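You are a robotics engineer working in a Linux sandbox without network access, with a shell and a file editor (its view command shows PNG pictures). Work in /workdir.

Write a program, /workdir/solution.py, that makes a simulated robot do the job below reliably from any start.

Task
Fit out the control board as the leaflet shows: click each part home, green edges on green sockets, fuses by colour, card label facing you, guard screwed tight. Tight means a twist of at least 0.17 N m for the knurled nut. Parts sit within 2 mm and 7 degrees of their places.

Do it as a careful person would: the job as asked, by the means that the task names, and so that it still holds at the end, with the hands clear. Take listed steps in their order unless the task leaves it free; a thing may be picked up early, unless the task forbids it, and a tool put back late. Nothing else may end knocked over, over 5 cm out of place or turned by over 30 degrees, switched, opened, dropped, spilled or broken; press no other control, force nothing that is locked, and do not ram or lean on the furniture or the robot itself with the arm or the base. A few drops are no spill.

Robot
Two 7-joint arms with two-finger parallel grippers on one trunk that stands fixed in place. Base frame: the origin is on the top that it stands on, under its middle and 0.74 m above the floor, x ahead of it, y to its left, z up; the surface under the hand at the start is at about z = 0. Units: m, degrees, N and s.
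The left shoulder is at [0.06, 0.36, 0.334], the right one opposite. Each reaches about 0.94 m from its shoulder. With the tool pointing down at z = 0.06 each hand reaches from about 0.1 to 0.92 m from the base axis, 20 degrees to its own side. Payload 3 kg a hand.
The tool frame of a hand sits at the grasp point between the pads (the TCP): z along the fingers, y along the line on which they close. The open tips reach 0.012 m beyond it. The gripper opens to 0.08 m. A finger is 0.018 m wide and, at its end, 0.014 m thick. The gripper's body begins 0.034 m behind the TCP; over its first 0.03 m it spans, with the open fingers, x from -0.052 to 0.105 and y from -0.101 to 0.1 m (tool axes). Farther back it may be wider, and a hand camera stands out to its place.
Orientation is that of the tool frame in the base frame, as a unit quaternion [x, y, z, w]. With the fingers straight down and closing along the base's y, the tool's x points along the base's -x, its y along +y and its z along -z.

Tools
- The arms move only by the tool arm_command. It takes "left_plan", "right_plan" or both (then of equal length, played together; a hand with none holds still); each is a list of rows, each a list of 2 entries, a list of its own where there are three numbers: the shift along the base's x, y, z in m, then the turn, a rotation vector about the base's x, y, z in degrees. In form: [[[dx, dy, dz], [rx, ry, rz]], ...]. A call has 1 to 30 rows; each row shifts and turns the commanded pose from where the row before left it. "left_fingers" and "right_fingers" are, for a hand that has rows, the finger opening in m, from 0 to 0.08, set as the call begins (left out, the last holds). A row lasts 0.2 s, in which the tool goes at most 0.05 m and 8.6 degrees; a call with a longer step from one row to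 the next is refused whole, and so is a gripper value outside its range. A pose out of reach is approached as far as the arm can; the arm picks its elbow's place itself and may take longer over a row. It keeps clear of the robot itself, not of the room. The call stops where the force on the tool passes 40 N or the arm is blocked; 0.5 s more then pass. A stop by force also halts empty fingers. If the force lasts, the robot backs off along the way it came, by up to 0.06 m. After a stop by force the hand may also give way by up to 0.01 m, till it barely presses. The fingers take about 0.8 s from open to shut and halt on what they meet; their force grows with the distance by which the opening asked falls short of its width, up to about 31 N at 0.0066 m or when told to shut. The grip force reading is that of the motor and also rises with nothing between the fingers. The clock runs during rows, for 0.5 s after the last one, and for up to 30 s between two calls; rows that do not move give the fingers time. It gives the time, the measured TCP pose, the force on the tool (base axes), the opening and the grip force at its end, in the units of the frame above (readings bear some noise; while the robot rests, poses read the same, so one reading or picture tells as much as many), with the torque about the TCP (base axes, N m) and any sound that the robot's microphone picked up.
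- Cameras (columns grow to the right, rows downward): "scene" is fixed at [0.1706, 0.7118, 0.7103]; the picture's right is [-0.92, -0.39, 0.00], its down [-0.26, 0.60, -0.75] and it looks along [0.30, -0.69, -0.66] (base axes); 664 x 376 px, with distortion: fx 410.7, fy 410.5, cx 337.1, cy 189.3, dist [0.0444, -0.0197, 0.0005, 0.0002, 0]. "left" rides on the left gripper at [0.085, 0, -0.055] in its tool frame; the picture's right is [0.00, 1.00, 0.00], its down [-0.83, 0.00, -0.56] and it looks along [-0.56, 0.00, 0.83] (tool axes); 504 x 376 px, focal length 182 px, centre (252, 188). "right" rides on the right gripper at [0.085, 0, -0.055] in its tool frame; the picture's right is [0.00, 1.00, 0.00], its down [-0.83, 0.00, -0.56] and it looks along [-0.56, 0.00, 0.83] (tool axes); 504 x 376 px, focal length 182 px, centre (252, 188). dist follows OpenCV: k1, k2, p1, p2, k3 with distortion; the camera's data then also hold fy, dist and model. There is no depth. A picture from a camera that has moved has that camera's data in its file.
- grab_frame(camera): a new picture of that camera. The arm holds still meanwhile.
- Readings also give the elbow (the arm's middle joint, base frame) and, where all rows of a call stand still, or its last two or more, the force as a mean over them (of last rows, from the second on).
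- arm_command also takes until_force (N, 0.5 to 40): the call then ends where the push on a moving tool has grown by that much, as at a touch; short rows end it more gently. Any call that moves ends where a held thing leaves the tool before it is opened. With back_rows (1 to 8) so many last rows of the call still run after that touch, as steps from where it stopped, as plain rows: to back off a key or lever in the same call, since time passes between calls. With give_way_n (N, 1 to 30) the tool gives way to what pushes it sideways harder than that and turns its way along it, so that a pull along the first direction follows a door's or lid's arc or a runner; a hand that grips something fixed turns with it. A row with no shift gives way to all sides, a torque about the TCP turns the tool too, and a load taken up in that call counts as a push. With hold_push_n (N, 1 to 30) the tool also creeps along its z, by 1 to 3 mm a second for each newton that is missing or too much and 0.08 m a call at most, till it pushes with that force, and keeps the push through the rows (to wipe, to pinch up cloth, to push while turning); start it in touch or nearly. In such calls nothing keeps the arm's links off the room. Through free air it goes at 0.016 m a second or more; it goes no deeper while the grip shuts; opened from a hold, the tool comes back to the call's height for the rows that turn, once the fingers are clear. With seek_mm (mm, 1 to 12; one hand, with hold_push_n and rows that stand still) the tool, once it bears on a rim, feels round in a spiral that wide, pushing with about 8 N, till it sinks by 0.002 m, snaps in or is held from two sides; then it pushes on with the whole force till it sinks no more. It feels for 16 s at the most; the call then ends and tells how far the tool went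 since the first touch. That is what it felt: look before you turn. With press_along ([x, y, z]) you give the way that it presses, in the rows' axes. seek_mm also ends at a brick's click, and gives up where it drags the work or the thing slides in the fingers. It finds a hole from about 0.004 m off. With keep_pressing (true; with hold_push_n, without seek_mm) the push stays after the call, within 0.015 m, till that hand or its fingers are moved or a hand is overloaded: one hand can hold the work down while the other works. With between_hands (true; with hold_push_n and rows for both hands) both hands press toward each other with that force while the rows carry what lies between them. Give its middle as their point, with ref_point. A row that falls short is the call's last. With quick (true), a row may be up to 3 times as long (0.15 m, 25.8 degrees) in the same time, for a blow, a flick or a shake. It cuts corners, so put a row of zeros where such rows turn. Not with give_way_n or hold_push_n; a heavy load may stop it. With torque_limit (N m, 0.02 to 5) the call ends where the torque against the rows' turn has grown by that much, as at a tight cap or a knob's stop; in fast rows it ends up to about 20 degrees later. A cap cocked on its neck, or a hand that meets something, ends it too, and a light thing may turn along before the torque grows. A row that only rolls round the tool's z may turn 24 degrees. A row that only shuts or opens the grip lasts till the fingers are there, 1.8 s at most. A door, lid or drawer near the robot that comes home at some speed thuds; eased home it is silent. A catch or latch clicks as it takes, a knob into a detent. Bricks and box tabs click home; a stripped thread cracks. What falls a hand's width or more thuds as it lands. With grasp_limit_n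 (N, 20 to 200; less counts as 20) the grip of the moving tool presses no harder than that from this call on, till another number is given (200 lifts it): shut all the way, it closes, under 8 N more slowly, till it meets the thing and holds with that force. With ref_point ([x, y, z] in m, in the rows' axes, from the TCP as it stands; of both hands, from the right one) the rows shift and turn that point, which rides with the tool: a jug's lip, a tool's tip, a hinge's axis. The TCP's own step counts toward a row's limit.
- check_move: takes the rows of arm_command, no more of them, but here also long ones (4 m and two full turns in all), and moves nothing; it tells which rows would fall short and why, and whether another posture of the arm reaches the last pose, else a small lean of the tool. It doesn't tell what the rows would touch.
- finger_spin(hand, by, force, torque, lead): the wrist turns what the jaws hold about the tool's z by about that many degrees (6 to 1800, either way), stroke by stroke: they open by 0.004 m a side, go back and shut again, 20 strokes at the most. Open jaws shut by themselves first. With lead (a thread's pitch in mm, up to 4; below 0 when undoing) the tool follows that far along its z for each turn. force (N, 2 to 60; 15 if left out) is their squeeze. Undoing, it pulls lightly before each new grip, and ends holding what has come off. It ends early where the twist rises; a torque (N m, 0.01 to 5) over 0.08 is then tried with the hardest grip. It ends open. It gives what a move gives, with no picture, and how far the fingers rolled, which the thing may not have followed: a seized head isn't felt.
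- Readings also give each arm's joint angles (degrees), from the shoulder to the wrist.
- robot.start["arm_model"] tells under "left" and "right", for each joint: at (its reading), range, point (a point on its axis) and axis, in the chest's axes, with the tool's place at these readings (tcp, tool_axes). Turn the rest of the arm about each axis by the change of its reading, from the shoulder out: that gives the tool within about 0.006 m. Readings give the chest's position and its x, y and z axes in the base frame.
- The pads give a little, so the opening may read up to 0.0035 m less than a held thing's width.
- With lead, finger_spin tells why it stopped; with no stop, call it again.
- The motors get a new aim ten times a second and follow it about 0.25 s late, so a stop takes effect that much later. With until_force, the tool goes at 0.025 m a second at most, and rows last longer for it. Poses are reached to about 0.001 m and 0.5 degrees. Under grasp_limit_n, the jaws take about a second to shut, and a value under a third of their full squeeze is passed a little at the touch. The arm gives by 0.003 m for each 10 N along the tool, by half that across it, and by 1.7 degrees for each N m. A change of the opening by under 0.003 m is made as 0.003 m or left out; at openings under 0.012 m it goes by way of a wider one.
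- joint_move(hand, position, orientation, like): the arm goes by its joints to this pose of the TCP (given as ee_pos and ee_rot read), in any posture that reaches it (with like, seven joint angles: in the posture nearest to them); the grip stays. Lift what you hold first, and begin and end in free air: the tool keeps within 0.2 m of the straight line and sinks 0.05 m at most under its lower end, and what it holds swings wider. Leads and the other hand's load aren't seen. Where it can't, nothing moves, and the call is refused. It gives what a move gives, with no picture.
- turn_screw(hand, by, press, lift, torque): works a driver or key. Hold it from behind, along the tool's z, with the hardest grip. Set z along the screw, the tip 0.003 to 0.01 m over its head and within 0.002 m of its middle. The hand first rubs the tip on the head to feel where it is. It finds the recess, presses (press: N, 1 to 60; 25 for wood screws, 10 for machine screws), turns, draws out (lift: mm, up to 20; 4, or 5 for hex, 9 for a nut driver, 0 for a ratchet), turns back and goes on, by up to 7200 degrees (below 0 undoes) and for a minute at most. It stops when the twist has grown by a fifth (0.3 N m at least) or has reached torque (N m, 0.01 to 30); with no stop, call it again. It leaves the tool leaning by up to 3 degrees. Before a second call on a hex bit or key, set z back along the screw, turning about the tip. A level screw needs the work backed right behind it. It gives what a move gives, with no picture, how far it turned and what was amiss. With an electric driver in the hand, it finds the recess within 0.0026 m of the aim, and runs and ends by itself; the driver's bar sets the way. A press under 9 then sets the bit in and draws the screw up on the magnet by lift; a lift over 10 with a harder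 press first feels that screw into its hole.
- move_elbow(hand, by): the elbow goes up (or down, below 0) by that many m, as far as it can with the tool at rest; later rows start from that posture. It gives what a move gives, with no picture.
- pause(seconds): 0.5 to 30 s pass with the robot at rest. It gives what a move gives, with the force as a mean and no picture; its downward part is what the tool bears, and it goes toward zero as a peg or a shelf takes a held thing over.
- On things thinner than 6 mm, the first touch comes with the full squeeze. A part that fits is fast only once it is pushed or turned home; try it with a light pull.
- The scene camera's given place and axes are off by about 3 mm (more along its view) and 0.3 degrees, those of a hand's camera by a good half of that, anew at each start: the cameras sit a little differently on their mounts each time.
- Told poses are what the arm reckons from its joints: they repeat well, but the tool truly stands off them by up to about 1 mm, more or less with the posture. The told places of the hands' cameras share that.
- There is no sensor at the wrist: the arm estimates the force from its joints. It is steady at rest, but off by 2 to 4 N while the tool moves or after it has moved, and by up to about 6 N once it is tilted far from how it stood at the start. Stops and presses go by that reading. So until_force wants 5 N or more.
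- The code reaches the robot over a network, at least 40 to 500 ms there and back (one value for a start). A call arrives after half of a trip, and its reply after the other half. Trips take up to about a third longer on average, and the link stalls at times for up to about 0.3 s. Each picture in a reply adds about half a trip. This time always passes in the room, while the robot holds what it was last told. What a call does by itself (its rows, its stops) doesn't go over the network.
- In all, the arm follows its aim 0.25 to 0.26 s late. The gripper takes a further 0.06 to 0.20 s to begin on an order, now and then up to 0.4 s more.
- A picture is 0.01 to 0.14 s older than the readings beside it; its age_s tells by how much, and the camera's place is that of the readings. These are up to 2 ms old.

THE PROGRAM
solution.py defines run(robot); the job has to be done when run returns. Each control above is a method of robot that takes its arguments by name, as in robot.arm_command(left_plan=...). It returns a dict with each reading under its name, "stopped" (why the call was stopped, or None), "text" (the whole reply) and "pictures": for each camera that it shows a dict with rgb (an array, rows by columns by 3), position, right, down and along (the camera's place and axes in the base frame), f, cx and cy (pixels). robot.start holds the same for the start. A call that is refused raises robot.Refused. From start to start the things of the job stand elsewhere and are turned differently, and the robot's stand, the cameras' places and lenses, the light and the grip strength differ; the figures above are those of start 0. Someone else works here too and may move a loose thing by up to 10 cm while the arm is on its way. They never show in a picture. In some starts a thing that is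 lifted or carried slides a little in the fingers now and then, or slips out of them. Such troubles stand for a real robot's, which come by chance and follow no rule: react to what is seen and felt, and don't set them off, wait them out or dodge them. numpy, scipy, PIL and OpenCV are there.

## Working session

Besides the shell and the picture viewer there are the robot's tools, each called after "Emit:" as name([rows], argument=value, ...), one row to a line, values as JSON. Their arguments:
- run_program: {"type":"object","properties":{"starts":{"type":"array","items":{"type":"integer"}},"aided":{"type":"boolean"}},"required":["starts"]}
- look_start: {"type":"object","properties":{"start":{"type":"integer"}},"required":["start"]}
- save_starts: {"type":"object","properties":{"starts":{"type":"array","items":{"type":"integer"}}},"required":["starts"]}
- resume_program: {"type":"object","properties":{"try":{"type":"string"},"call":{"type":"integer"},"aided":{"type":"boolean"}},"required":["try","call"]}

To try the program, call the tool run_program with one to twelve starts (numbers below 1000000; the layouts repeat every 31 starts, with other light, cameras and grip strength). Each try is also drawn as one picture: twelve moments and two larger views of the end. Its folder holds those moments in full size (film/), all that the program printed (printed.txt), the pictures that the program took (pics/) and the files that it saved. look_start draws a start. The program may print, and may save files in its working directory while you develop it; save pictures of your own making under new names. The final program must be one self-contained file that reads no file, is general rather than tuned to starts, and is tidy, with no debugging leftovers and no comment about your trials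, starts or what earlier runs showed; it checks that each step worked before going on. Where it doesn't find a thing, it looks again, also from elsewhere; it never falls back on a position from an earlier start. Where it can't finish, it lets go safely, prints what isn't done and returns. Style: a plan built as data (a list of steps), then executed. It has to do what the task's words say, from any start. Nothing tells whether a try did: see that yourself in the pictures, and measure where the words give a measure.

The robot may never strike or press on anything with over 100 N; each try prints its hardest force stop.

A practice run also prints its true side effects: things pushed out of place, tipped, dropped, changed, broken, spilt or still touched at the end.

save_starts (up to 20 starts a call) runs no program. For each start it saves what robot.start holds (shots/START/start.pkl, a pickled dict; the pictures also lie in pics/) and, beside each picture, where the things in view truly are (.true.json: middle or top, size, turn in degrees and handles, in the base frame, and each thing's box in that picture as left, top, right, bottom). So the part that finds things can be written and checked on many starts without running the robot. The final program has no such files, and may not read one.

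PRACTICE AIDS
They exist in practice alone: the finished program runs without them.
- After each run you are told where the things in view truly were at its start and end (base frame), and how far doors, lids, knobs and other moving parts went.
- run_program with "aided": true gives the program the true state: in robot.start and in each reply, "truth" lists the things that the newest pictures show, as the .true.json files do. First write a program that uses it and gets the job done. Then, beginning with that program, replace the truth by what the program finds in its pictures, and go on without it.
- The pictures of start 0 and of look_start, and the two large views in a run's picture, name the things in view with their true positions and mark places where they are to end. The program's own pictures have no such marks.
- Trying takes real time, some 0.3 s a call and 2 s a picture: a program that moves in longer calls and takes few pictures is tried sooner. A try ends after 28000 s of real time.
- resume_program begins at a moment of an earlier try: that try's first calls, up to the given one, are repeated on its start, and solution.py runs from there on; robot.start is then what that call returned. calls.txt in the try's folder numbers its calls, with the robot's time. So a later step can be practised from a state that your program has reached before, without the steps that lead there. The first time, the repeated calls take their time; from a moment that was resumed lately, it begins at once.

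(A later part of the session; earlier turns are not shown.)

Emit:
run_program(starts=[402,372,373,374,375,376,377,378,379,380,381])

```text
start 402: the program ran to its end; ended at 3675 s after 1743 calls; force stops 1, the hardest at 40 N; side effects: none; picture: runs/051_start402/film.png
truly, at the start (base frame, m): driver guard middle [0.329, -0.223, 0.005], turned -105.0 degrees; stepper driver middle [0.434, 0.22, 0.008], turned -57.0 degrees; stepper driver middle [0.283, 0.367, 0.008], turned -64.0 degrees; stepper driver middle [0.148, 0.141, 0.008], turned 175.0 degrees; stepper driver middle [0.379, 0.301, 0.008], turned 174.0 degrees; stepper driver middle [0.224, 0.239, 0.008], turned -112.0 degrees; fuse middle [0.104, -0.112, 0.005], turned -148.0 degrees; fuse middle [0.215, 0.043, 0.002], turned -18.0 degrees; wireless module middle [0.108, 0.237, 0.007], turned 116.0 degrees; memory card middle [0.152, -0.151, 0.021], turned -60.0 degrees; knurled nut middle [0.258, -0.077, 0.007], turned 67.0 degrees; knurled nut middle [0.235, -0.281, 0.007], turned 150.0 degrees; leaflet middle [0.609, -0.042, 0.133], turned -86.0 degrees
truly, at the end (base frame, m): driver guard middle [0.343, 0.09, 0.051], turned -90.0 degrees; stepper driver middle [0.343, 0.146, 0.029], turned -90.0 degrees; stepper driver middle [0.343, 0.118, 0.029], turned -90.0 degrees; stepper driver middle [0.343, 0.09, 0.029], turned -90.0 degrees; stepper driver middle [0.343, 0.034, 0.029], turned -90.0 degrees; stepper driver middle [0.343, 0.062, 0.029], turned -90.0 degrees; fuse middle [0.285, 0.162, 0.026], turned 90.0 degrees; fuse middle [0.285, 0.128, 0.026], turned 90.0 degrees; wireless module middle [0.285, 0.082, 0.023], turned -90.0 degrees; memory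 card middle [0.285, 0.028, 0.03], turned -90.0 degrees; knurled nut middle [0.343, 0.005, 0.063], turned -38.0 degrees; knurled nut middle [0.343, 0.175, 0.063], turned -92.0 degrees; clamp knob middle [0.32, 0.668, 0.099], turned -90.0 degrees; gear guard middle [0.32, 0.689, 0.088], turned -90.0 degrees; new gear middle [0.32, 0.668, 0.072], turned -82.0 degrees; ring gear middle [0.185, -0.8, 0.008], turned -90.0 degrees
driver Y: the stepper driver slipped out of the left hand
blue fuse: the left hand did not get hold of the blue fuse
blue fuse: the left hand did not get hold of the blue fuse
blue fuse: the left hand did not get hold of the blue fuse
blue fuse: the blue fuse had to be dragged out of a tight spot
blue fuse: the blue fuse slipped out of the left hand
blue fuse: the blue fuse slipped out of the right hand
wireless module: the wireless module slipped out of the left hand
memory card: the card is held the wrong way round
memory card: the memory card does not click home

start 372: the program ran to its end; ended at 1620 s after 850 calls; force stops 1, the hardest at 179 N; side effects: none; picture: runs/051_start372/film.png
truly, at the start (base frame, m): driver guard middle [0.534, -0.148, 0.005], turned 5.0 degrees; stepper driver middle [0.401, 0.289, 0.008], turned -91.0 degrees; stepper driver middle [0.383, 0.353, 0.008], turned 113.0 degrees; stepper driver middle [0.43, 0.171, 0.008], turned 175.0 degrees; stepper driver middle [0.236, 0.236, 0.008], turned -89.0 degrees; stepper driver middle [0.323, 0.319, 0.008], turned 119.0 degrees; fuse middle [0.355, -0.09, 0.002], turned -111.0 degrees; fuse middle [0.307, -0.068, 0.002], turned -103.0 degrees; wireless module middle [0.442, 0.042, 0.007], turned 81.0 degrees; knurled nut middle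 [0.344, -0.144, 0.007], turned -158.0 degrees; knurled nut middle [0.417, -0.062, 0.007], turned 137.0 degrees; leaflet middle [0.607, 0.19, 0.133], turned -99.0 degrees; slot rack middle [0.237, -0.12, 0.009], turned -80.0 degrees
truly, at the end (base frame, m): driver guard middle [0.343, 0.09, 0.051], turned 90.0 degrees; stepper driver middle [0.343, 0.118, 0.029], turned -90.0 degrees; stepper driver middle [0.343, 0.09, 0.029], turned -90.0 degrees; stepper driver middle [0.343, 0.146, 0.029], turned -90.0 degrees; fuse middle [0.285, 0.162, 0.026], turned 90.0 degrees; fuse middle [0.285, 0.128, 0.026], turned 90.0 degrees; wireless module middle [0.285, 0.082, 0.024], turned -92.0 degrees; memory card middle [0.285, 0.028, 0.03], turned -90.0 degrees; knurled nut middle [0.343, 0.175, 0.063], turned 176.0 degrees; knurled nut middle [0.343, 0.005, 0.063], turned -4.0 degrees; clamp knob middle [0.32, 0.668, 0.099], turned -90.0 degrees; gear guard middle [0.32, 0.689, 0.088], turned -90.0 degrees; new gear middle [0.32, 0.668, 0.072], turned -82.0 degrees; ring gear middle [0.185, -0.8, 0.008], turned -90.0 degrees; cross brace middle [0.35, -0.755, 0.005], turned -82.0 degrees; sun gear middle [0.35, -0.865, 0.034], turned -80.0 degrees
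right nut: the knurled nut slipped out of the left hand

start 373: the program ran to its end; ended at 1497 s after 852 calls; force stops 1, the hardest at 40 N; side effects: none; picture: runs/051_start373/film.png
truly, at the start (base frame, m): driver guard middle [0.407, -0.123, 0.005], turned -94.0 degrees; stepper driver middle [0.452, 0.225, 0.008], turned -50.0 degrees; stepper driver middle [0.206, 0.207, 0.008], turned 50.0 degrees; stepper driver middle [0.4, 0.266, 0.008], turned 110.0 degrees; stepper driver middle [0.32, 0.337, 0.008], turned 134.0 degrees; stepper driver middle [0.18, 0.119, 0.008], turned -61.0 degrees; fuse middle [0.247, -0.049, 0.002], turned 7.0 degrees; fuse middle [0.311, -0.134, 0.002], turned -124.0 degrees; wireless module middle [0.161, 0.255, 0.007], turned 9.0 degrees; knurled nut middle [0.433, 0.11, 0.007], turned -69.0 degrees; knurled nut middle [0.179, 0.072, 0.007], turned 102.0 degrees; leaflet middle [0.595, 0.066, 0.133], turned -87.0 degrees
truly, at the end (base frame, m): driver guard middle [0.343, 0.14, 0.051], turned -90.0 degrees; stepper driver middle [0.343, 0.196, 0.029], turned -90.0 degrees; stepper driver middle [0.343, 0.14, 0.029], turned -90.0 degrees; stepper driver middle [0.343, 0.168, 0.029], turned -90.0 degrees; stepper driver middle [0.343, 0.112, 0.029], turned -90.0 degrees; stepper driver middle [0.343, 0.084, 0.029], turned -90.0 degrees; fuse middle [0.285, 0.212, 0.026], turned 90.0 degrees; fuse middle [0.285, 0.178, 0.026], turned 90.0 degrees; wireless module middle [0.285, 0.132, 0.024], turned -88.0 degrees; memory card middle [0.285, 0.078, 0.03], turned -90.0 degrees; knurled nut middle [0.343, 0.225, 0.063], turned -178.0 degrees; knurled nut middle [0.343, 0.055, 0.063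], turned 106.0 degrees; clamp knob middle [0.32, 0.718, 0.099], turned -90.0 degrees; gear guard middle [0.32, 0.739, 0.088], turned -90.0 degrees; new gear middle [0.32, 0.718, 0.072], turned -82.0 degrees; ring gear middle [0.185, -0.75, 0.008], turned -90.0 degrees

start 374: the program ran to its end; ended at 1616 s after 1009 calls; force stops 0; side effects: none; picture: runs/051_start374/film.png
truly, at the start (base frame, m): driver guard middle [0.509, -0.313, 0.005], turned -173.0 degrees; stepper driver middle [0.248, 0.232, 0.008], turned -112.0 degrees; stepper driver middle [0.13, -0.122, 0.008], turned -101.0 degrees; stepper driver middle [0.238, 0.29, 0.008], turned 33.0 degrees; stepper driver middle [0.458, 0.268, 0.008], turned 16.0 degrees; stepper driver middle [0.149, 0.214, 0.008], turned -139.0 degrees; fuse middle [0.368, -0.259, 0.002], turned -117.0 degrees; fuse middle [0.323, -0.207, 0.002], turned 125.0 degrees; wireless module middle [0.427, 0.214, 0.007], turned 22.0 degrees; memory card middle [0.276, -0.321, 0.021], turned -89.0 degrees; knurled nut middle [0.05, -0.167, 0.007], turned -49.0 degrees; knurled nut middle [0.226, -0.175, 0.007], turned 178.0 degrees; leaflet middle [0.639, 0.06, 0.133], turned -99.0 degrees; slot rack middle [0.276, -0.271, 0.009], turned -89.0 degrees
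truly, at the end (base frame, m): driver guard middle [0.343, -0.009, 0.051], turned -90.0 degrees; stepper driver middle [0.343, -0.038, 0.029], turned -90.0 degrees; stepper driver middle [0.343, 0.018, 0.029], turned -90.0 degrees; stepper driver middle [0.343, -0.01, 0.029], turned -90.0 degrees; stepper driver middle [0.343, -0.066, 0.029], turned -90.0 degrees; stepper driver middle [0.343, 0.046, 0.029], turned -90.0 degrees; fuse middle [0.285, 0.062, 0.026], turned 90.0 degrees; fuse middle [0.285, 0.028, 0.026], turned 90.0 degrees; wireless module middle [0.285, -0.018, 0.024], turned -90.0 degrees; memory card middle [0.285, -0.072, 0.03], turned -90.0 degrees; knurled nut middle [0.343, 0.075, 0.063], turned -60.0 degrees; knurled nut middle [0.343, -0.095, 0.063], turned 66.0 degrees; clamp knob middle [0.32, 0.568, 0.099], turned -90.0 degrees; gear guard middle [0.32, 0.589, 0.088], turned -90.0 degrees; new gear middle [0.32, 0.568, 0.072], turned -82.0 degrees; scrap tray middle [0.33, 0.78, 0.014], turned -90.0 degrees
driver X: the stepper driver slipped out of the right hand
driver X: the stepper driver slipped out of the right hand
memory card: the memory card slipped out of the left hand

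start 375: the program ran to its end; ended at 1394 s after 801 calls; force stops 1, the hardest at 40 N; side effects: none; picture: runs/051_start375/film.png
truly, at the start (base frame, m): driver guard middle [0.362, -0.188, 0.005], turned -92.0 degrees; stepper driver middle [0.153, 0.245, 0.008], turned -171.0 degrees; stepper driver middle [0.326, 0.292, 0.008], turned 125.0 degrees; stepper driver middle [0.262, 0.272, 0.008], turned 98.0 degrees; stepper driver middle [0.217, 0.072, 0.008], turned 180.0 degrees; stepper driver middle [0.443, -0.082, 0.008], turned -120.0 degrees; fuse middle [0.292, -0.213, 0.002], turned 150.0 degrees; fuse middle [0.151, 0.026, 0.002], turned -131.0 degrees; wireless module middle [0.183, 0.157, 0.007], turned -81.0 degrees; memory card middle [0.231, -0.263, 0.021], turned -91.0 degrees; knurled nut middle [0.458, 0.082, 0.007], turned 129.0 degrees; knurled nut middle [0.236, -0.102, 0.007], turned 94.0 degrees; leaflet middle [0.629, -0.02, 0.133], turned -85.0 degrees
truly, at the end (base frame, m): driver guard middle [0.343, 0.041, 0.051], turned -90.0 degrees; stepper driver middle [0.343, 0.096, 0.029], turned -90.0 degrees; fuse middle [0.285, 0.112, 0.026], turned 90.0 degrees; memory card middle [0.285, -0.022, 0.03], turned -90.0 degrees; knurled nut middle [0.343, 0.125, 0.063], turned 29.0 degrees; clamp knob middle [0.32, 0.618, 0.099], turned -90.0 degrees; gear guard middle [0.32, 0.639, 0.088], turned -90.0 degrees; new gear middle [0.32, 0.618, 0.072], turned -82.0 degrees; ring gear middle [0.185, -0.85, 0.008], turned -90.0 degrees; scrap tray middle [0.33, 0.83, 0.014], turned -90.0 degrees; cross brace middle [0.35, -0.805, 0.005], turned -82.0 degrees; sun gear middle [0.35, -0.915, 0.034], turned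 -80.0 degrees; cracked gear middle [0.3, 0.48, 0.012], turned -90.0 degrees

start 376: the program ran to its end; ended at 1495 s after 858 calls; force stops 2, the hardest at 40 N; side effects: none; picture: runs/051_start376/film.png
truly, at the start (base frame, m): driver guard middle [0.334, -0.113, 0.005], turned -102.0 degrees; stepper driver middle [0.091, 0.207, 0.008], turned -164.0 degrees; stepper driver middle [0.205, 0.29, 0.008], turned -175.0 degrees; stepper driver middle [0.36, 0.291, 0.008], turned -37.0 degrees; stepper driver middle [0.173, 0.237, 0.008], turned 149.0 degrees; stepper driver middle [0.096, 0.058, 0.008], turned 65.0 degrees; fuse middle [0.098, -0.074, 0.007], turned 97.0 degrees; fuse middle [0.223, -0.072, 0.002], turned 7.0 degrees; wireless module middle [0.255, 0.368, 0.007], turned 33.0 degrees; memory card middle [0.077, -0.152, 0.021], turned -101.0 degrees; knurled nut middle [0.071, 0.115, 0.007], turned -1.0 degrees; knurled nut middle [0.37, 0.123, 0.007], turned 177.0 degrees; leaflet middle [0.526, 0.19, 0.133], turned -90.0 degrees
truly, at the end (base frame, m): driver guard middle [0.243, 0.09, 0.051], turned 90.0 degrees; stepper driver middle [0.243, 0.146, 0.029], turned -90.0 degrees; stepper driver middle [0.243, 0.062, 0.029], turned -90.0 degrees; stepper driver middle [0.243, 0.034, 0.029], turned -90.0 degrees; stepper driver middle [0.243, 0.09, 0.029], turned -90.0 degrees; stepper driver middle [0.243, 0.118, 0.029], turned -90.0 degrees; fuse middle [0.185, 0.163, 0.026], turned 90.0 degrees; fuse middle [0.185, 0.128, 0.026], turned 90.0 degrees; wireless module middle [0.185, 0.082, 0.024], turned -90.0 degrees; memory card middle [0.185, 0.028, 0.03], turned -90.0 degrees; knurled nut middle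 [0.243, 0.175, 0.063], turned -4.0 degrees; knurled nut middle [0.243, 0.005, 0.063], turned 67.0 degrees; clamp knob middle [0.22, 0.668, 0.099], turned -90.0 degrees; gear guard middle [0.22, 0.689, 0.088], turned -90.0 degrees; new gear middle [0.22, 0.668, 0.072], turned -82.0 degrees; cross brace middle [0.25, -0.755, 0.005], turned -82.0 degrees

start 377: the program ran to its end; ended at 1926 s after 1098 calls; force stops 0; side effects: none; picture: runs/051_start377/film.png
truly, at the start (base frame, m): driver guard middle [0.335, -0.412, 0.005], turned 172.0 degrees; stepper driver middle [0.2, 0.274, 0.008], turned -22.0 degrees; stepper driver middle [0.052, 0.081, 0.008], turned -120.0 degrees; stepper driver middle [0.206, 0.004, 0.008], turned 125.0 degrees; stepper driver middle [0.2, 0.114, 0.008], turned -108.0 degrees; stepper driver middle [0.166, -0.058, 0.008], turned -134.0 degrees; fuse middle [0.238, -0.179, 0.002], turned 102.0 degrees; fuse middle [0.317, -0.144, 0.003], turned -10.0 degrees; wireless module middle [0.136, 0.244, 0.007], turned 69.0 degrees; memory card middle [0.152, -0.241, 0.021], turned -100.0 degrees; knurled nut middle [0.303, -0.265, 0.007], turned -55.0 degrees; knurled nut middle [0.423, -0.122, 0.007], turned -165.0 degrees; leaflet middle [0.581, -0.027, 0.133], turned -92.0 degrees
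truly, at the end (base frame, m): driver guard middle [0.343, -0.01, 0.051], turned -90.0 degrees; stepper driver middle [0.343, 0.018, 0.029], turned -90.0 degrees; stepper driver middle [0.343, 0.046, 0.029], turned -90.0 degrees; stepper driver middle [0.343, -0.066, 0.029], turned -90.0 degrees; stepper driver middle [0.343, -0.038, 0.029], turned -91.0 degrees; stepper driver middle [0.343, -0.01, 0.029], turned -90.0 degrees; fuse middle [0.285, 0.062, 0.026], turned 90.0 degrees; fuse middle [0.285, 0.028, 0.026], turned 90.0 degrees; wireless module middle [0.285, -0.018, 0.024], turned -90.0 degrees; memory card middle [0.285, -0.072, 0.03], turned -90.0 degrees; knurled nut middle [0.343, 0.075, 0.063], turned -38.0 degrees; knurled nut middle [0.343, -0.095, 0.063], turned 175.0 degrees; clamp knob middle [0.32, 0.568, 0.099], turned -90.0 degrees; gear guard middle [0.32, 0.589, 0.088], turned -90.0 degrees; new gear middle [0.32, 0.568, 0.072], turned -82.0 degrees; scrap tray middle [0.33, 0.78, 0.014], turned -90.0 degrees
driver Z: the stepper driver slipped out of the left hand
driver Y: the stepper driver slipped out of the right hand
driver Y: the stepper driver slipped out of the left hand
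driver X: the stepper driver slipped out of the left hand

start 378: the program ran to its end; ended at 1594 s after 861 calls; force stops 0; side effects: none; picture: runs/051_start378/film.png
truly, at the start (base frame, m): driver guard middle [0.323, -0.165, 0.005], turned -15.0 degrees; stepper driver middle [0.368, 0.432, 0.008], turned 96.0 degrees; stepper driver middle [0.238, 0.498, 0.008], turned -55.0 degrees; stepper driver middle [0.304, -0.001, 0.008], turned -148.0 degrees; stepper driver middle [0.42, 0.448, 0.008], turned -74.0 degrees; stepper driver middle [0.195, 0.201, 0.008], turned 140.0 degrees; fuse middle [0.434, 0.052, 0.002], turned -16.0 degrees; fuse middle [0.366, 0.034, 0.002], turned -82.0 degrees; wireless module middle [0.393, 0.325, 0.007], turned 75.0 degrees; knurled nut middle [0.42, 0.256, 0.007], turned 126.0 degrees; knurled nut middle [0.334, -0.083, 0.007], turned 69.0 degrees; leaflet middle [0.601, 0.2, 0.133], turned -88.0 degrees
truly, at the end (base frame, m): driver guard middle [0.344, 0.19, 0.051], turned -90.0 degrees; stepper driver middle [0.343, 0.19, 0.029], turned -90.0 degrees; stepper driver middle [0.343, 0.218, 0.029], turned -90.0 degrees; stepper driver middle [0.343, 0.134, 0.029], turned -90.0 degrees; stepper driver middle [0.343, 0.162, 0.029], turned -90.0 degrees; stepper driver middle [0.343, 0.246, 0.029], turned -90.0 degrees; fuse middle [0.285, 0.262, 0.026], turned 90.0 degrees; fuse middle [0.285, 0.228, 0.026], turned 90.0 degrees; wireless module middle [0.285, 0.182, 0.024], turned -90.0 degrees; memory card middle [0.285, 0.128, 0.03], turned -90.0 degrees; knurled nut middle [0.343, 0.275, 0.063], turned 169.0 degrees; knurled nut middle [0.343, 0.105, 0.063], turned -162.0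 degrees; clamp knob middle [0.32, 0.768, 0.099], turned -90.0 degrees; gear guard middle [0.32, 0.789, 0.088], turned -90.0 degrees; new gear middle [0.32, 0.768, 0.072], turned -82.0 degrees; ring gear middle [0.185, -0.7, 0.008], turned -90.0 degrees
yellow fuse: the yellow fuse slipped out of the left hand

start 379: the program ran to its end; ended at 2220 s after 991 calls; force stops 0; side effects: none; picture: runs/051_start379/film.png
truly, at the start (base frame, m): driver guard middle [0.391, -0.214, 0.005], turned 102.0 degrees; stepper driver middle [0.112, 0.073, 0.008], turned -83.0 degrees; stepper driver middle [0.146, 0.133, 0.008], turned -71.0 degrees; stepper driver middle [0.378, 0.17, 0.008], turned 118.0 degrees; stepper driver middle [0.328, 0.347, 0.008], turned -126.0 degrees; stepper driver middle [0.211, 0.454, 0.008], turned 149.0 degrees; fuse middle [0.144, 0.0, 0.002], turned 66.0 degrees; fuse middle [0.314, -0.043, 0.002], turned 163.0 degrees; wireless module middle [0.403, 0.4, 0.007], turned -40.0 degrees; knurled nut middle [0.113, 0.234, 0.007], turned -114.0 degrees; knurled nut middle [0.414, 0.227, 0.007], turned 13.0 degrees; leaflet middle [0.56, 0.101, 0.133], turned -90.0 degrees
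truly, at the end (base frame, m): stepper driver middle [0.293, 0.168, 0.029], turned -90.0 degrees; stepper driver middle [0.293, 0.112, 0.029], turned -90.0 degrees; stepper driver middle [0.293, 0.084, 0.029], turned -90.0 degrees; stepper driver middle [0.293, 0.14, 0.029], turned -90.0 degrees; stepper driver middle [0.145, 0.415, 0.008], turned 164.0 degrees; wireless module middle [0.403, 0.4, 0.007], turned -40.0 degrees; knurled nut middle [0.113, 0.234, 0.007], turned -114.0 degrees; knurled nut middle [0.414, 0.227, 0.007], turned 13.0 degrees; clamp knob middle [0.27, 0.718, 0.099], turned -90.0 degrees; gear guard middle [0.27, 0.739, 0.088], turned -90.0 degrees; new gear middle [0.27, 0.718, 0.072], turned -82.0 degrees; cross brace middle [0.3, -0.705, 0.005], turned -82.0 degrees; sun gear middle [0.3, -0.815, 0.034], turned -80.0 degrees; ring gear middle [0.135, -0.75, 0.008], turned -90.0 degrees; cracked gear middle [0.25, 0.58, 0.012], turned -90.0 degrees; scrap tray middle [0.28, 0.93, 0.014], turned -90.0 degrees
driver Y: the stepper driver slipped out of the left hand
driver X: the stepper driver is no longer where it was
driver X: no stepper driver is found within reach
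driver X: no stepper driver is found within reach
driver X: no stepper driver is found within reach
driver X: no stepper driver is found within reach
driver X: no stepper driver is found within reach
driver X: no stepper driver is found within reach
driver X: no stepper driver is found within reach
driver X: no stepper driver is found within reach
driver X: no stepper driver is found within reach
driver X: no stepper driver is found within reach
driver X: no stepper driver is found within reach
Not done: driver X, blue fuse, yellow fuse, wireless module, memory card, guard, right nut, left nut

start 380: the program ran to its end; ended at 1818 s after 1047 calls; force stops 0; side effects: none; picture: runs/051_start380/film.png
truly, at the start (base frame, m): driver guard middle [0.388, -0.133, 0.005], turned -80.0 degrees; stepper driver middle [0.438, 0.277, 0.008], turned -25.0 degrees; stepper driver middle [0.449, 0.113, 0.008], turned -8.0 degrees; stepper driver middle [0.166, 0.26, 0.008], turned 109.0 degrees; stepper driver middle [0.275, 0.278, 0.008], turned 18.0 degrees; stepper driver middle [0.191, 0.147, 0.008], turned 122.0 degrees; fuse middle [0.205, -0.024, 0.002], turned 133.0 degrees; fuse middle [0.134, 0.014, 0.002], turned 79.0 degrees; wireless module middle [0.197, 0.069, 0.007], turned -150.0 degrees; memory card middle [0.262, -0.244, 0.021], turned -80.0 degrees; knurled nut middle [0.125, 0.171, 0.007], turned 123.0 degrees; knurled nut middle [0.482, 0.054, 0.007], turned -55.0 degrees; leaflet middle [0.635, 0.094, 0.133], turned -87.0 degrees; slot rack middle [0.253, -0.195, 0.009], turned -80.0 degrees
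truly, at the end (base frame, m): driver guard middle [0.343, 0.09, 0.051], turned -90.0 degrees; stepper driver middle [0.343, 0.118, 0.029], turned -90.0 degrees; stepper driver middle [0.343, 0.146, 0.029], turned -90.0 degrees; stepper driver middle [0.343, 0.062, 0.029], turned -90.0 degrees; stepper driver middle [0.343, 0.09, 0.029], turned -91.0 degrees; fuse middle [0.285, 0.162, 0.026], turned -90.0 degrees; fuse middle [0.285, 0.128, 0.026], turned 90.0 degrees; wireless module middle [0.285, 0.082, 0.023], turned -91.0 degrees; memory card middle [0.285, 0.028, 0.03], turned -90.0 degrees; knurled nut middle [0.343, 0.175, 0.063], turned -110.0 degrees; knurled nut middle [0.343, 0.005, 0.063], turned 160.0 degrees; clamp knob middle [0.32, 0.668, 0.099], turned -90.0 degrees; gear guard middle [0.32, 0.689, 0.088], turned -90.0 degrees; new gear middle [0.32, 0.668, 0.072], turned -82.0 degrees; ring gear middle [0.185, -0.8, 0.008], turned -90.0 degrees; cross brace middle [0.35, -0.755, 0.005], turned -82.0 degrees
driver E1: the stepper driver is no longer where it was
driver X: the stepper driver slipped out of the left hand
blue fuse: the blue fuse slipped out of the right hand

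start 381: the program ran to its end; ended at 1555 s after 831 calls; force stops 0; side effects: none; picture: runs/051_start381/film.png
truly, at the start (base frame, m): driver guard middle [0.369, -0.15, 0.005], turned -79.0 degrees; stepper driver middle [0.46, 0.122, 0.008], turned -17.0 degrees; stepper driver middle [0.187, 0.165, 0.008], turned -146.0 degrees; stepper driver middle [0.451, 0.017, 0.008], turned 105.0 degrees; stepper driver middle [0.319, 0.408, 0.008], turned 125.0 degrees; stepper driver middle [0.174, 0.239, 0.008], turned -86.0 degrees; fuse middle [0.17, -0.14, 0.002], turned -17.0 degrees; fuse middle [0.181, 0.064, 0.002], turned -2.0 degrees; wireless module middle [0.489, 0.304, 0.007], turned 180.0 degrees; memory card middle [0.224, -0.187, 0.021], turned -99.0 degrees; knurled nut middle [0.194, -0.002, 0.007], turned 59.0 degrees; knurled nut middle [0.092, -0.002, 0.007], turned -164.0 degrees; leaflet middle [0.626, 0.091, 0.133], turned -87.0 degrees
truly, at the end (base frame, m): driver guard middle [0.343, 0.09, 0.051], turned -90.0 degrees; stepper driver middle [0.343, 0.034, 0.029], turned -90.0 degrees; stepper driver middle [0.343, 0.062, 0.029], turned -90.0 degrees; stepper driver middle [0.343, 0.146, 0.029], turned -90.0 degrees; stepper driver middle [0.343, 0.118, 0.029], turned -90.0 degrees; stepper driver middle [0.343, 0.09, 0.029], turned -90.0 degrees; fuse middle [0.285, 0.162, 0.026], turned 90.0 degrees; fuse middle [0.285, 0.128, 0.026], turned 90.0 degrees; wireless module middle [0.285, 0.082, 0.024], turned -90.0 degrees; memory card middle [0.285, 0.028, 0.03], turned -90.0 degrees; knurled nut middle [0.343, 0.005, 0.063], turned -95.0 degrees; knurled nut middle [0.343, 0.175, 0.063], turned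 39.0 degrees; clamp knob middle [0.32, 0.668, 0.099], turned -90.0 degrees; gear guard middle [0.32, 0.689, 0.088], turned -90.0 degrees; new gear middle [0.32, 0.668, 0.072], turned -82.0 degrees; ring gear middle [0.185, -0.8, 0.008], turned -90.0 degrees
driver Y: the stepper driver is no longer where it was
```

```bash
cd /workdir; cp -r src src_bak_051; awk 'NF>4' runs/051_start372/calls.txt | head -20; cat runs/051_start372/printed.txt; cat hook.py; cat build.sh; cat tmp/pv.py; cat py; cat resume.py | head -60
```

```text
right nut: the knurled nut slipped out of the left hand


# ================= development hooks
import pickle, time, traceback, sys, builtins
np.set_printoptions(precision=4, suppress=True, linewidth=200)
_LOG = open('log.txt', 'w', buffering=1)
_S = dict(n=0, pic=0, clock=0, depth=0, truth=None, fit=None)
def log(*a): builtins.print(f"{_S['n']:4d} {_S['clock']:6.1f} " + ' ' * _S['depth'], *a, file=_LOG)
def print(*a):
    log('PRINT', *a); builtins.print(_S['n'], *a)
def _mm(p): return '[' + ' '.join(f'{v * 1e3:.1f}' for v in p) + ']'
def attitude(R):
    axis = np.cross(-Z, R[:, 2])
    lean = unit(axis) * np.degrees(np.arctan2(norm(axis), -R[2, 2]))
    return heading(-turn_by(-lean) @ R), lean
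def _att(R):
    y, l = attitude(R); return f'y{y:.0f} l{l[0]:.0f},{l[1]:.0f}'
def _d(o):
    if isinstance(o, Arm): return o.hand
    if isinstance(o, Step): return o.name
    if isinstance(o, Pose): return _mm(o.p) + _att(o.R)
    if isinstance(o, Thing): return f'{o.kind.name}{_mm(o.middle)}h{heading(o.pose.R):.0f} up{o.pose.R[2].round(2)} s{o.share:.2f}'
    if isinstance(o, Way): return f'Way({o.cost:.0f} {o.hand} {_d(o.thing)} w{o.grasp.width * 1e3:.1f} meet {_d(o.meeting)} aside {_d(o.aside)} sp{o.grasp.spare * 1e3:.0f} drag {o.drag})'
    if isinstance(o, (float, np.floating)): return f'{o:.4f}'
    if isinstance(o, (bool, np.bool_, int, str)) or o is None: return str(o)
    return '.'
class Spy:
    def __init__(s, r): s.r = r; s.start = r.start; s.Refused = r.Refused; s.last = dict(r.start)
    def __getattr__(s, name):
        def call(**k):
            _S['n'] += 1
            try: r = getattr(s.r, name)(**k)
            except s.Refused as e: log('REFUSED', name, str(e)[:200]); raise
            _S['clock'] = r.get('clock', _S['clock'])
            if name == 'grab_frame':
                c = k['camera']; _S['truth'] = r.get('truth')
                pickle.dump(dict(r['pictures'][c], truth=r.get('truth'), reads={a: b for a, b in s.last.items() if a != 'pictures'}), open(f"p{_S['n']:04d}.pkl", 'wb'))
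                log('. pic', c)
            elif name == 'check_move':
                bad = [f'{a}: {b}' for a, b in r.items() if 'short' in a]
                if bad: log('. check', str(bad)[:300])
            else:
                s.last.update(r); h = k.get('hand') or ('left' if 'left_plan' in k else 'right')
                o = {a: b for a, b in k.items() if 'plan' not in a and a not in ('like', 'position', 'orientation', 'hand')}
                extra = [l for l in r['text'].split('\n') if not l.startswith(('left', 'right', 'chest', 'clock', 'stopped', 'stops so'))]
                log('.', h[0], name[:5], len(k.get(h + '_plan', ())), ' '.join(f"{a.split('_')[-1]}={b if not isinstance(b, float) else round(b, 4)}" for a, b in o.items()), '->',
                    _d(Pose(r[h + '_ee_pos'], Rotation.from_quat(r[h + '_ee_rot']).as_matrix())), 'F', r[h + '_contact_force'], 'T', r[h + '_wrist_torque'][2], 'op', r[h + '_opening'], r[h + '_grip_force'],
                    'q', ' '.join(f'{q:.0f}' for q in r[h + '_joint angles']), (r['stopped'] or '').split(';')[0][:150], str(extra)[:300] if extra else '')
            return r
        return call
def _wrap(cls, name):
    f = getattr(cls, name)
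    def g(self, *a, **k):
        log(name, *[_d(x) for x in a]); _S['depth'] += 1; t = time.process_time()
        try:
            r = f(self, *a, **k)
        finally: _S['depth'] -= 1
        if r is not None: log(name, '=', _d(r), f'cpu {time.process_time() - t:.1f}')
        if name in ('look_again', 'seen_from'): _err(r)
        if name == 'inspect_load': log('  load', _mm(self.load.pose.p - self.grasp.pose.inverse().p), f'sw{turn_between(self.grasp.pose.inverse().R, self.load.pose.R)[1]:.1f}', f's{self.load.share:.2f}'); _err(self.held)
        if name == 'survey':
            for t in self.table.things(): log('  found', _d(t))
        return r
    setattr(cls, name, g)
def _err(thing):
    if _S['truth']:
        t = min(_S['truth'], key=lambda t: norm(t['centre'] - thing.middle)); log('  TRUTH', t['name'], t['centre'], t.get('yaw'), t.get('tilt'), 'err', _mm(thing.middle - t['centre']))
for _n in [n for n, f in vars(Fitter).items() if callable(f) and n not in ('__init__', 'clear_for', 'rest', 'grip_again')]: _wrap(Fitter, _n)
_wrap(Planner, 'best_way'); _wrap(Arm, 'inspect_load'); _wrap(Arm, 'seen_from')
for _s in PLAN: _s.action = getattr(Fitter, _s.action.__name__)
_run = run
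def run(robot):
    try: _run(Spy(robot))
    except Exception:
        log(traceback.format_exc()); builtins.print(traceback.format_exc()[-400:])
    log('END cpu', time.process_time())
#!/bin/sh
# build.sh [extra files]: src + extras -> solution.py
cd /workdir; cat src/[a-z]_*.py "$@" > solution.py; (cd tmp && python -c "import runpy; runpy.run_path('../solution.py')['run']") && wc -l solution.py; python -m pyflakes solution.py 2>/dev/null | head
exec(open('/workdir/dev.py').read())
import os
def pics(run): return sorted((int(os.path.basename(f).split('_')[0]),os.path.basename(f).split('_')[1][:-5]) for f in glob.glob(f'/workdir/runs/{run}/pics/*.json'))
def pic(run,n):
    f=glob.glob(f'/workdir/runs/{run}/pics/{n:03d}_*.json')[0]; j=json.load(open(f)); j['rgb']=cv2.imread(f[:-4]+'png')[:,:,::-1]; j['hand']=f.split('_')[-1][:-5]; j['position']=np.array(j['position']); return j
@functools.lru_cache(None)
def cal2(run,h):
    P=[pic(run,n) for n,c in pics(run) if c==h and n>0][:4]; return mount_shift(P),table_colour(P)
def pview(run,n,op):
    j=pic(run,n); return hand_view(j,op,*cal2(run,j['hand']))
#!/bin/sh
cd /workdir; OMP_NUM_THREADS=1 PYTHONPATH=/workdir:$PYTHONPATH exec python "$@"

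# ================= resuming at a later step (development only)
_FIRST = 8
_run2 = run
def run(robot):
    global PLAN
    if robot.start['clock'] > 50:
        before, PLAN = PLAN[:_FIRST], PLAN[_FIRST:_FIRST + 1]
        if '_carry' in globals(): Fitter.carry_out = _carry
        plan = Table.plan
        def plan2(self, views):
            if self.board and not self.seated: self.seated = [Thing(s.kind, self.board.pose @ s.seat) for s in before]
            return plan(self, views)
        Table.plan = plan2
    _run2(robot)
```

View /workdir/runs/051_start372/film.png

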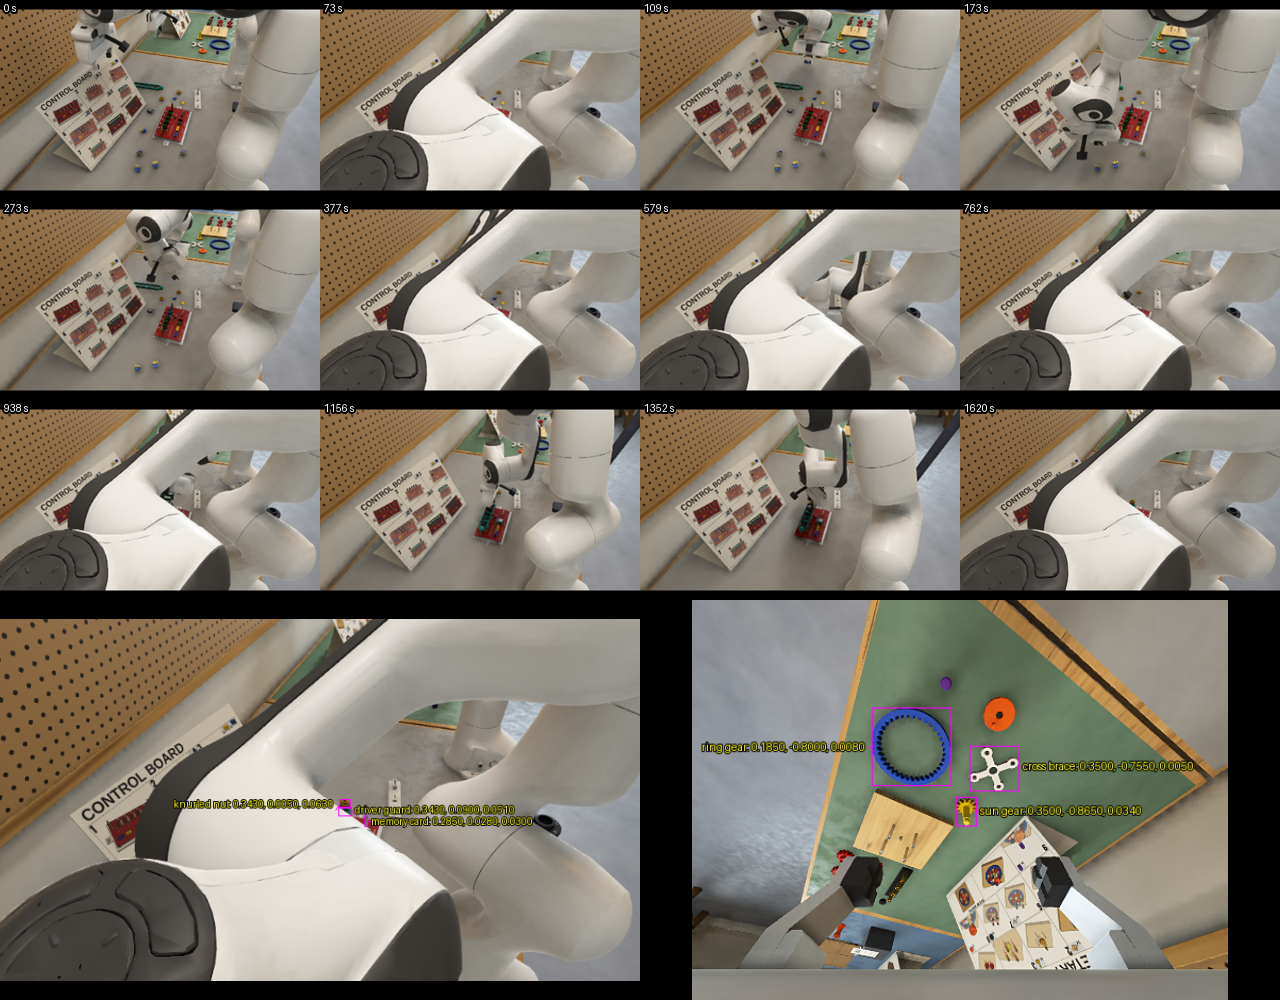

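```bash
cd /workdir && cat src/g_arms.py
```

```text
# ---------------------------------------------------------------- the arms' reach

SIDES = {'left': 1, 'right': -1}
OTHER = {'left': 'right', 'right': 'left'}
SENSES = {'left': np.array([-1, 1, -1, 1, -1, 1, -1.0]), 'right': np.ones(7)}
LIMITS = np.array([[-164, 164], [-99, 99], [-164, 164], [6, 171], [-164, 164], [-33, 179], [-209, 119.0]])
UPPER_ARM, FOREARM, WRIST = np.array([[0.0825, 0, 0.316], [-0.0825, 0, 0.384], [-0.088, 0, 0.207]])


def shoulder(hand):
    return np.array([0.06, 0.36 * SIDES[hand], 0.334])


def rest_pose(hand):
    return Pose((0.24, 0.71 * SIDES[hand], 0.33), Rz(60 * SIDES[hand]) @ DOWN)


def postures(hand, pose):
    """The joint angles with which the arm reaches the pose, for every degree of the last joint."""
    q7 = np.arange(*LIMITS[6]) * SENSES[hand][6]
    R6 = pose.R @ Rz(-q7)
    reach = pose.p - R6 @ WRIST - shoulder(hand)
    a, b = norm(UPPER_ARM), norm(FOREARM)
    bend = ((reach ** 2).sum(1) - a * a - b * b) / (2 * a * b)
    q4 = np.degrees(np.arccos(bend.clip(-1, 1)) + np.arcsin(UPPER_ARM[0] / a) - np.arcsin(FOREARM[0] / b))
    in4, in6 = FOREARM + Ry(-q4) @ UPPER_ARM, np.einsum('nji,nj->ni', R6, reach)
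    sine = -in6[:, 1] / in4[:, 0]
    real = (abs(bend) < 1) & (abs(sine) < 1)
    q4, q7, R6, in4, in6, roll = q4[real], q7[real], R6[real], in4[real], in6[real], np.degrees(np.arcsin(sine[real]))
    found = []
    for q5 in (roll, np.copysign(180, roll) - roll):
        q6 = np.degrees(np.arctan2(in4[:, 0] * np.cos(np.radians(q5)), in4[:, 2]) - np.arctan2(in6[:, 0], in6[:, 2]))
        q6 = (q6 + 107) % 360 - 107
        R3 = R6 @ Ry(-q6) @ Rz(-q5) @ Ry(-q4)
        for s in (1, -1):
            q1, q3 = np.degrees(np.arctan2(s * R3[:, [1, 2], [2, 1]], s * R3[:, [0, 2], [2, 0]] * [1, -1])).T
            found.append(np.stack([q1, s * np.degrees(np.arccos(R3[:, 2, 2].clip(-1, 1))), q3, q4, q5, q6, q7], 1))
    found = np.vstack(found) * SENSES[hand]
    return found[((found > LIMITS[:, 0]) & (found < LIMITS[:, 1])).all(1)]


def strain(q):
    """How far postures are from an easy one, with the elbow up and every joint well inside its range."""
    spare = np.minimum(q - LIMITS[:, 0], LIMITS[:, 1] - q)
    cramped = np.maximum([15, 15, 15, 9, 30, 55, 25] - spare, 0) ** 2 @ [1, 1, 1, 5, 0.3, 0.15, 0.6]
    return cramped + q ** 2 @ [0.002, 0.002, 0.01, 0, 0.006, 0, 0]


def easiest(found, near=None):
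    """The easiest of the postures, or the one that the arm slips into from near."""
    return found[np.argmin(strain(found) + (0 if near is None else 0.3 * ((found - near) ** 2).sum(1)))]


def easy_chain(hand, poses):
    """The postures in which the arm goes through a few poses that lie close together; None if it can't."""
    options = []
    for pose in poses:
        options.append(postures(hand, pose))
        if not len(options[-1]):
            return None
    hardest = max(map(easiest, options), key=strain)
    chain = np.array([easiest(found, hardest) for found in options])
    return chain if np.ptp(chain[:, 3:], axis=0).max() < 45 else None


def links(hand, q):
    """The elbow, the wrist, the flange and the tool's pose in a posture."""
    q = q * SENSES[hand]
    R3 = Rz(q[0]) @ Ry(q[1]) @ Rz(q[2])
    R6 = R3 @ Ry(q[3]) @ Rz(q[4]) @ Ry(q[5])
    elbow = shoulder(hand) + R3 @ UPPER_ARM
    wrist = elbow + R3 @ Ry(q[3]) @ FOREARM
    return elbow, wrist, wrist + R6[:, 0] * WRIST[0], Pose(wrist + R6 @ WRIST, R6 @ Rz(q[6]))


def tool_at(hand, q):
    return links(hand, q)[3]


def arm_balls(hand, q):
    """Balls round the wrist and the forearm."""
    elbow, wrist, flange, _ = links(hand, q)
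    return np.c_[np.vstack([flange, np.linspace(wrist, elbow, 6)]), np.full(7, 0.068)]


def arm_gaps(hand, chain, blocks):
    """How far the wrist and the forearm stay from the blocks, and from the other arm's shoulder, in each posture."""
    other = block(*shoulder(OTHER[hand])[:2] / MM, 0, 0, 290, 660, 168)
    return clearances(np.array([arm_balls(hand, q) for q in chain]), blocks + [other])


@functools.lru_cache(maxsize=None)
def hand_balls(millimetres):
    """The hand at that opening, with a margin that is slight round the fingers."""
    return balls_in(hand_blocks(millimetres * MM)) * [1, 1, 1, 1.2]


def line(start, goal, step=0.04, turn_step=8.0):
    """The poses after start on the straight way to goal, no more than a row apart."""
    shift, turn = goal.p - start.p, turn_between(start.R, goal.R)
    count = int(np.ceil(max(norm(shift) / step, norm(turn) / turn_step, 1e-6)))
    return [Pose(start.p + s * shift, turn_by(s * turn) @ start.R) for s in np.arange(1, count + 1) / count]


def joint_line(first, last, step):
    """The postures after first on the joints' straight way to last, no more than a step apart."""
    count = int(abs(last - first).max() // step) + 1
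    return first + np.arange(1, count + 1)[:, None] / count * (last - first)


def stretches(hand, first, last):
    """The postures after first on the joints' straight way to last, so close that the tool's way bulges but little."""
    middle = (first + last) / 2
    a, m, b = (tool_at(hand, q).p for q in (first, middle, last))
    if abs(last - first).max() < 75 and norm(m - (a + b) / 2) < 0.1 and m[2] > min(a[2], b[2]) - 0.02:
        return [last]
    return stretches(hand, first, middle) + stretches(hand, middle, last)


def stations(hand, first, last, count=80):
    """Postures to go by: both ends lifted and drawn clear in several ways, and others scattered between those."""
    lifted = []
    for q in (first, last):
        tool = tool_at(hand, q)
        x, y, _ = tool.p - shoulder(hand)
        lifted.append([np.degrees(np.arctan2(y, x)) * SENSES[hand][0], -20, 0, 140, 0, 60, q[6]])
        shifts = [Z * rise for rise in (0.04, 0.09, 0.16, 0.26)] + [(X + Z / 2) * ahead for ahead in (0.05, 0.12, 0.2)]
        for pose in [tool.backed(0.07), *map(tool.shifted, shifts)]:
            if len(found := postures(hand, pose)):
                lifted.append(easiest(found, q))
    chance = np.random.default_rng(0)
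    a, b = chance.choice(lifted, (2, count))
    scattered = a + chance.random(a.shape) * (b - a) + chance.normal(0, 10, a.shape)
    return np.vstack([lifted, scattered.clip(LIMITS[:, 0] + 8, LIMITS[:, 1] - 8)])


def shortest(hand, nodes, clear):
    """The postures on the shortest clear way from the first node to the second; none if there is no way."""
    points = np.array([tool_at(hand, q).p for q in nodes])
    lengths = abs(nodes[:, None] - nodes).max(2) + 300 * np.linalg.norm(points[:, None] - points, axis=2) + 30
    lengths[:, 2:] += 0.1 * strain(nodes[2:])
    queue, reached = [(0, 0, [0])], set()
    while queue:
        _, cost, way = heapq.heappop(queue)
        here = way[-1]
        if here in reached or (here and not all(clear(joint_line(*nodes[way[-2:]], step)).all() for step in (15, 2.5))):
            continue
        if here == 1:
            return list(nodes[way[1:]])
        reached.add(here)
        for node, length in enumerate(lengths[here]):
            heapq.heappush(queue, (cost + length + lengths[node, 1] * (node != 1), cost + length, way + [node]))
    return []


def route(hand, first, last, balls, blocks, shunned):
    """The postures by which the hand, its load and the forearm get clear from first to last; none if they can't."""
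    ends = [tool_at(hand, q) for q in (first, last)]
    room, arm_room = clearances(carried(balls, ends), blocks, 0.05), arm_gaps(hand, [first, last], blocks)
    if min(room[1], arm_room[1]) < -0.01:
        return []

    def clear(chain):
        poses = [tool_at(hand, q) for q in chain]
        off = np.array([[norm(pose.p - end.p) + 0.04 * norm(pose.R - end.R) for end in ends] for pose in poses])
        needed = np.minimum((room + 0.15 * off).min(1) - 0.003, margin)
        return np.all([clearances(carried(balls, poses), blocks, 0.05) > needed,
                       arm_gaps(hand, chain, blocks) > min(*arm_room, margin / 2, 0.011) - 0.005,
                       *[np.linalg.norm(chain - (a + b) / 2, axis=1) > 0.3 * norm(b - a) for a, b in shunned]], 0)

    between = stations(hand, first, last)
    for margin in (0.044, 0.022, 0.011, 0.006):
        if way := shortest(hand, np.vstack([first, last, between[clear(between)]]), clear):
            return way
    return []


# ---------------------------------------------------------------- driving the arms

class Setback(Exception):
    """A step did not go as planned."""


class Lost(Setback):
    """A part is not where or how it was taken to be."""


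class Unreachable(Setback):
    """An arm finds no way to a pose."""


def rows_through(start, poses):
    return [[(b.p - a.p).tolist(), turn_between(a.R, b.R).tolist()] for a, b in zip([start] + poses, poses)]


STILL = [[0.0, 0.0, 0.0], [0.0, 0.0, 0.0]]


class Arm:
    """One arm with its hand camera. load is what it holds, with its pose in the tool frame."""

    def __init__(self, robot, readings, hand):
        self.robot, self.readings, self.hand = robot, readings, hand
        self.load = self.grasp = self.restful = None
        self.clicked = False
        self.shunned = []           # the pairs of postures between which it has not got through
        self.mount, self.white = np.zeros(3), np.full(3, 128.0)

    def read(self, name):
        return np.array(self.readings[f'{self.hand}_{name}'], float)

    @property
    def pose(self):
        return Pose(self.read('ee_pos'), Rotation.from_quat(self.read('ee_rot')).as_matrix())

    @property
    def opening(self):
        return float(self.read('opening'))

    @property
    def joints(self):
        return self.read('joint angles')

    @property
    def held(self):
        """The load as it now stands in the base frame."""
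        return Thing(self.load.kind, self.pose @ self.load.pose)

    @property
    def force(self):
        return self.read('contact_force')

    def is_gripping(self):
        """Whether the jaws press on anything, which may also be a load that slipped and was caught again."""
        return self.opening > 0.15 * MM and self.read('grip_force') > 12

    def is_at(self, pose, within=0.004):
        return norm(self.pose.p - pose.p) < within and norm(turn_between(self.pose.R, pose.R)) < 2.5

    def balls(self):
        balls = hand_balls(round(self.opening / MM))
        return np.vstack([balls, balls_in(self.load.blocks)]) if self.load else balls

    def blocks(self):
        """The hand, its load and the forearm as an obstacle."""
        hand = hand_blocks(self.opening) + (self.load.blocks if self.load else [])
        return placed(hand, self.pose) + [Block(Pose(ball[:3]), np.array([0, 0, 0.05]), 0.055)
                                          for ball in arm_balls(self.hand, self.joints)]

    def note(self, reply):
        """Takes in a move's reply and tells why it was stopped, if it was. Raises Lost if the load is gone."""
        self.readings.update(reply)
        self.clicked |= bool(re.search(r'^heard.*(snap|click)', reply['text'], re.MULTILINE))
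        if self.load and ('left the tool' in (reply['stopped'] or '') or self.opening < 0.5 * MM):
            name, self.load = self.load.kind.name, None
            raise Lost(f'the {name} slipped out of the {self.hand} hand')
        return reply['stopped']

    def play(self, rows, fingers=None, **options):
        if fingers is not None:
            options[self.hand + '_fingers'] = float(np.clip(fingers, 0, 0.08))
        for first in range(0, len(rows), 30):
            if stopped := self.note(self.robot.arm_command(**{self.hand + '_plan': rows[first:first + 30]}, **options)):
                return stopped
        return None

    def swing(self, posture):
        """Goes to the posture in stretches short enough to keep to the joints' straight way. Tells if it got there."""
        for q in stretches(self.hand, self.joints, posture):
            before, tool = self.joints, tool_at(self.hand, q)
            try:
                stopped = self.note(self.robot.joint_move(
                    hand=self.hand, position=tool.p.tolist(), like=q.tolist(),
                    orientation=Rotation.from_matrix(tool.R).as_quat().tolist()))
            except self.robot.Refused:
                poses = [tool_at(self.hand, step) for step in joint_line(before, q, 10)]
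                path = [pose for a, b in zip([self.pose] + poses, poses) for pose in line(a, b)]
                stopped = not self.can_follow(poses) or self.follow(path)
            if stopped or not self.is_at(tool, 0.01):
                self.shunned.append((before, q))
                return False
        return True

    def can_follow(self, poses):
        try:
            reply = self.robot.check_move(**{self.hand + '_plan': rows_through(self.pose, list(poses))})
        except self.robot.Refused:
            return False
        return not reply.get(f'{self.hand} hand would fall short')

    def follow(self, path, fingers=None, **options):
        return self.play(rows_through(self.pose, path), fingers, **options)

    def move_to(self, goal, step=0.02, **options):
        return self.follow(line(self.pose, goal, step), **options)

    def shift(self, vector, step=0.01, **options):
        """Shifts the commanded pose, which under load lies beyond the measured one."""
        return self.move_to(self.pose.shifted(vector), step, **options)

    def feel_to(self, goal):
        """Moves slowly toward the goal and tells whether it met something."""
        return bool(self.move_to(goal, 0.002, until_force=6))

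    def ease_to(self, goal):
        """Like feel_to, with a second try if it ends well short: the arm's own friction can feel like a touch."""
        met = self.feel_to(goal)
        return met if self.is_at(goal, 0.0025 if met else 0.0015) else self.feel_to(goal)

    def bear_down(self, force, **options):
        self.play([STILL] * 3, hold_push_n=force, press_along=[0, 0, -1], **options)

    def roll(self, degrees, sink=0.0, **options):
        """Turns the hand counterclockwise about the vertical through its TCP."""
        count = int(abs(degrees) // 23) + 1
        return self.play([[[0, 0, -sink / count], [0, 0, degrees / count]]] * count, **options)

    def rolled_from(self, tool):
        """How far the hand has turned clockwise from that pose."""
        return (heading(tool.R) - heading(self.pose.R) + 30) % 360 - 30

    def set_fingers(self, opening):
        self.play([STILL], opening)

    def open_to(self, opening):
        if abs(self.opening - opening) > 2 * MM:
            self.set_fingers(opening)

    def pinch(self, grasp):
        """Shuts the jaws and tells whether they hold something as wide as the grasp has it; if not, they open again."""
        self.set_fingers(0)
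        if max(grasp.width - grasp.slack - 3.5 * MM, 0.5 * MM) < self.opening < grasp.width + 3 * MM:
            return True
        self.set_fingers(grasp.opening)
        return False

    def hold(self, kind, grasp, restful):
        """Notes what the hand now holds and how, and an attitude in which that can be put down."""
        self.load, self.grasp, self.restful = Thing(kind, grasp.pose.inverse()), grasp, restful

    def inspect_load(self, view, context=NOTHING):
        """Finds out from the hand's own picture how the load now sits between the pads."""
        seen = refined_in_hand(view, Thing(self.load.kind, self.grasp.pose.inverse()), context)
        if seen.share > 0.1:
            self.load = seen

    def seen_from(self, view, load):
        """The load in the base frame, as a picture of the other hand's camera shows it."""
        guess, pads = Thing(load.kind, self.pose @ load.pose), pads_mesh(self.opening).placed(self.pose)
        return refined([view], guess, (2, 2, 2, 0.5), (2.0, 1.2, 0.8, 0.6), context=pads)

    def release(self, by):
        self.load = None
        self.set_fingers(max(self.grasp.width + by, 0.014))

    def picture(self):
        return self.robot.grab_frame(camera=self.hand)['pictures'][self.hand]

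    def look(self):
        return hand_view(self.picture(), self.opening, self.mount, self.white)
```

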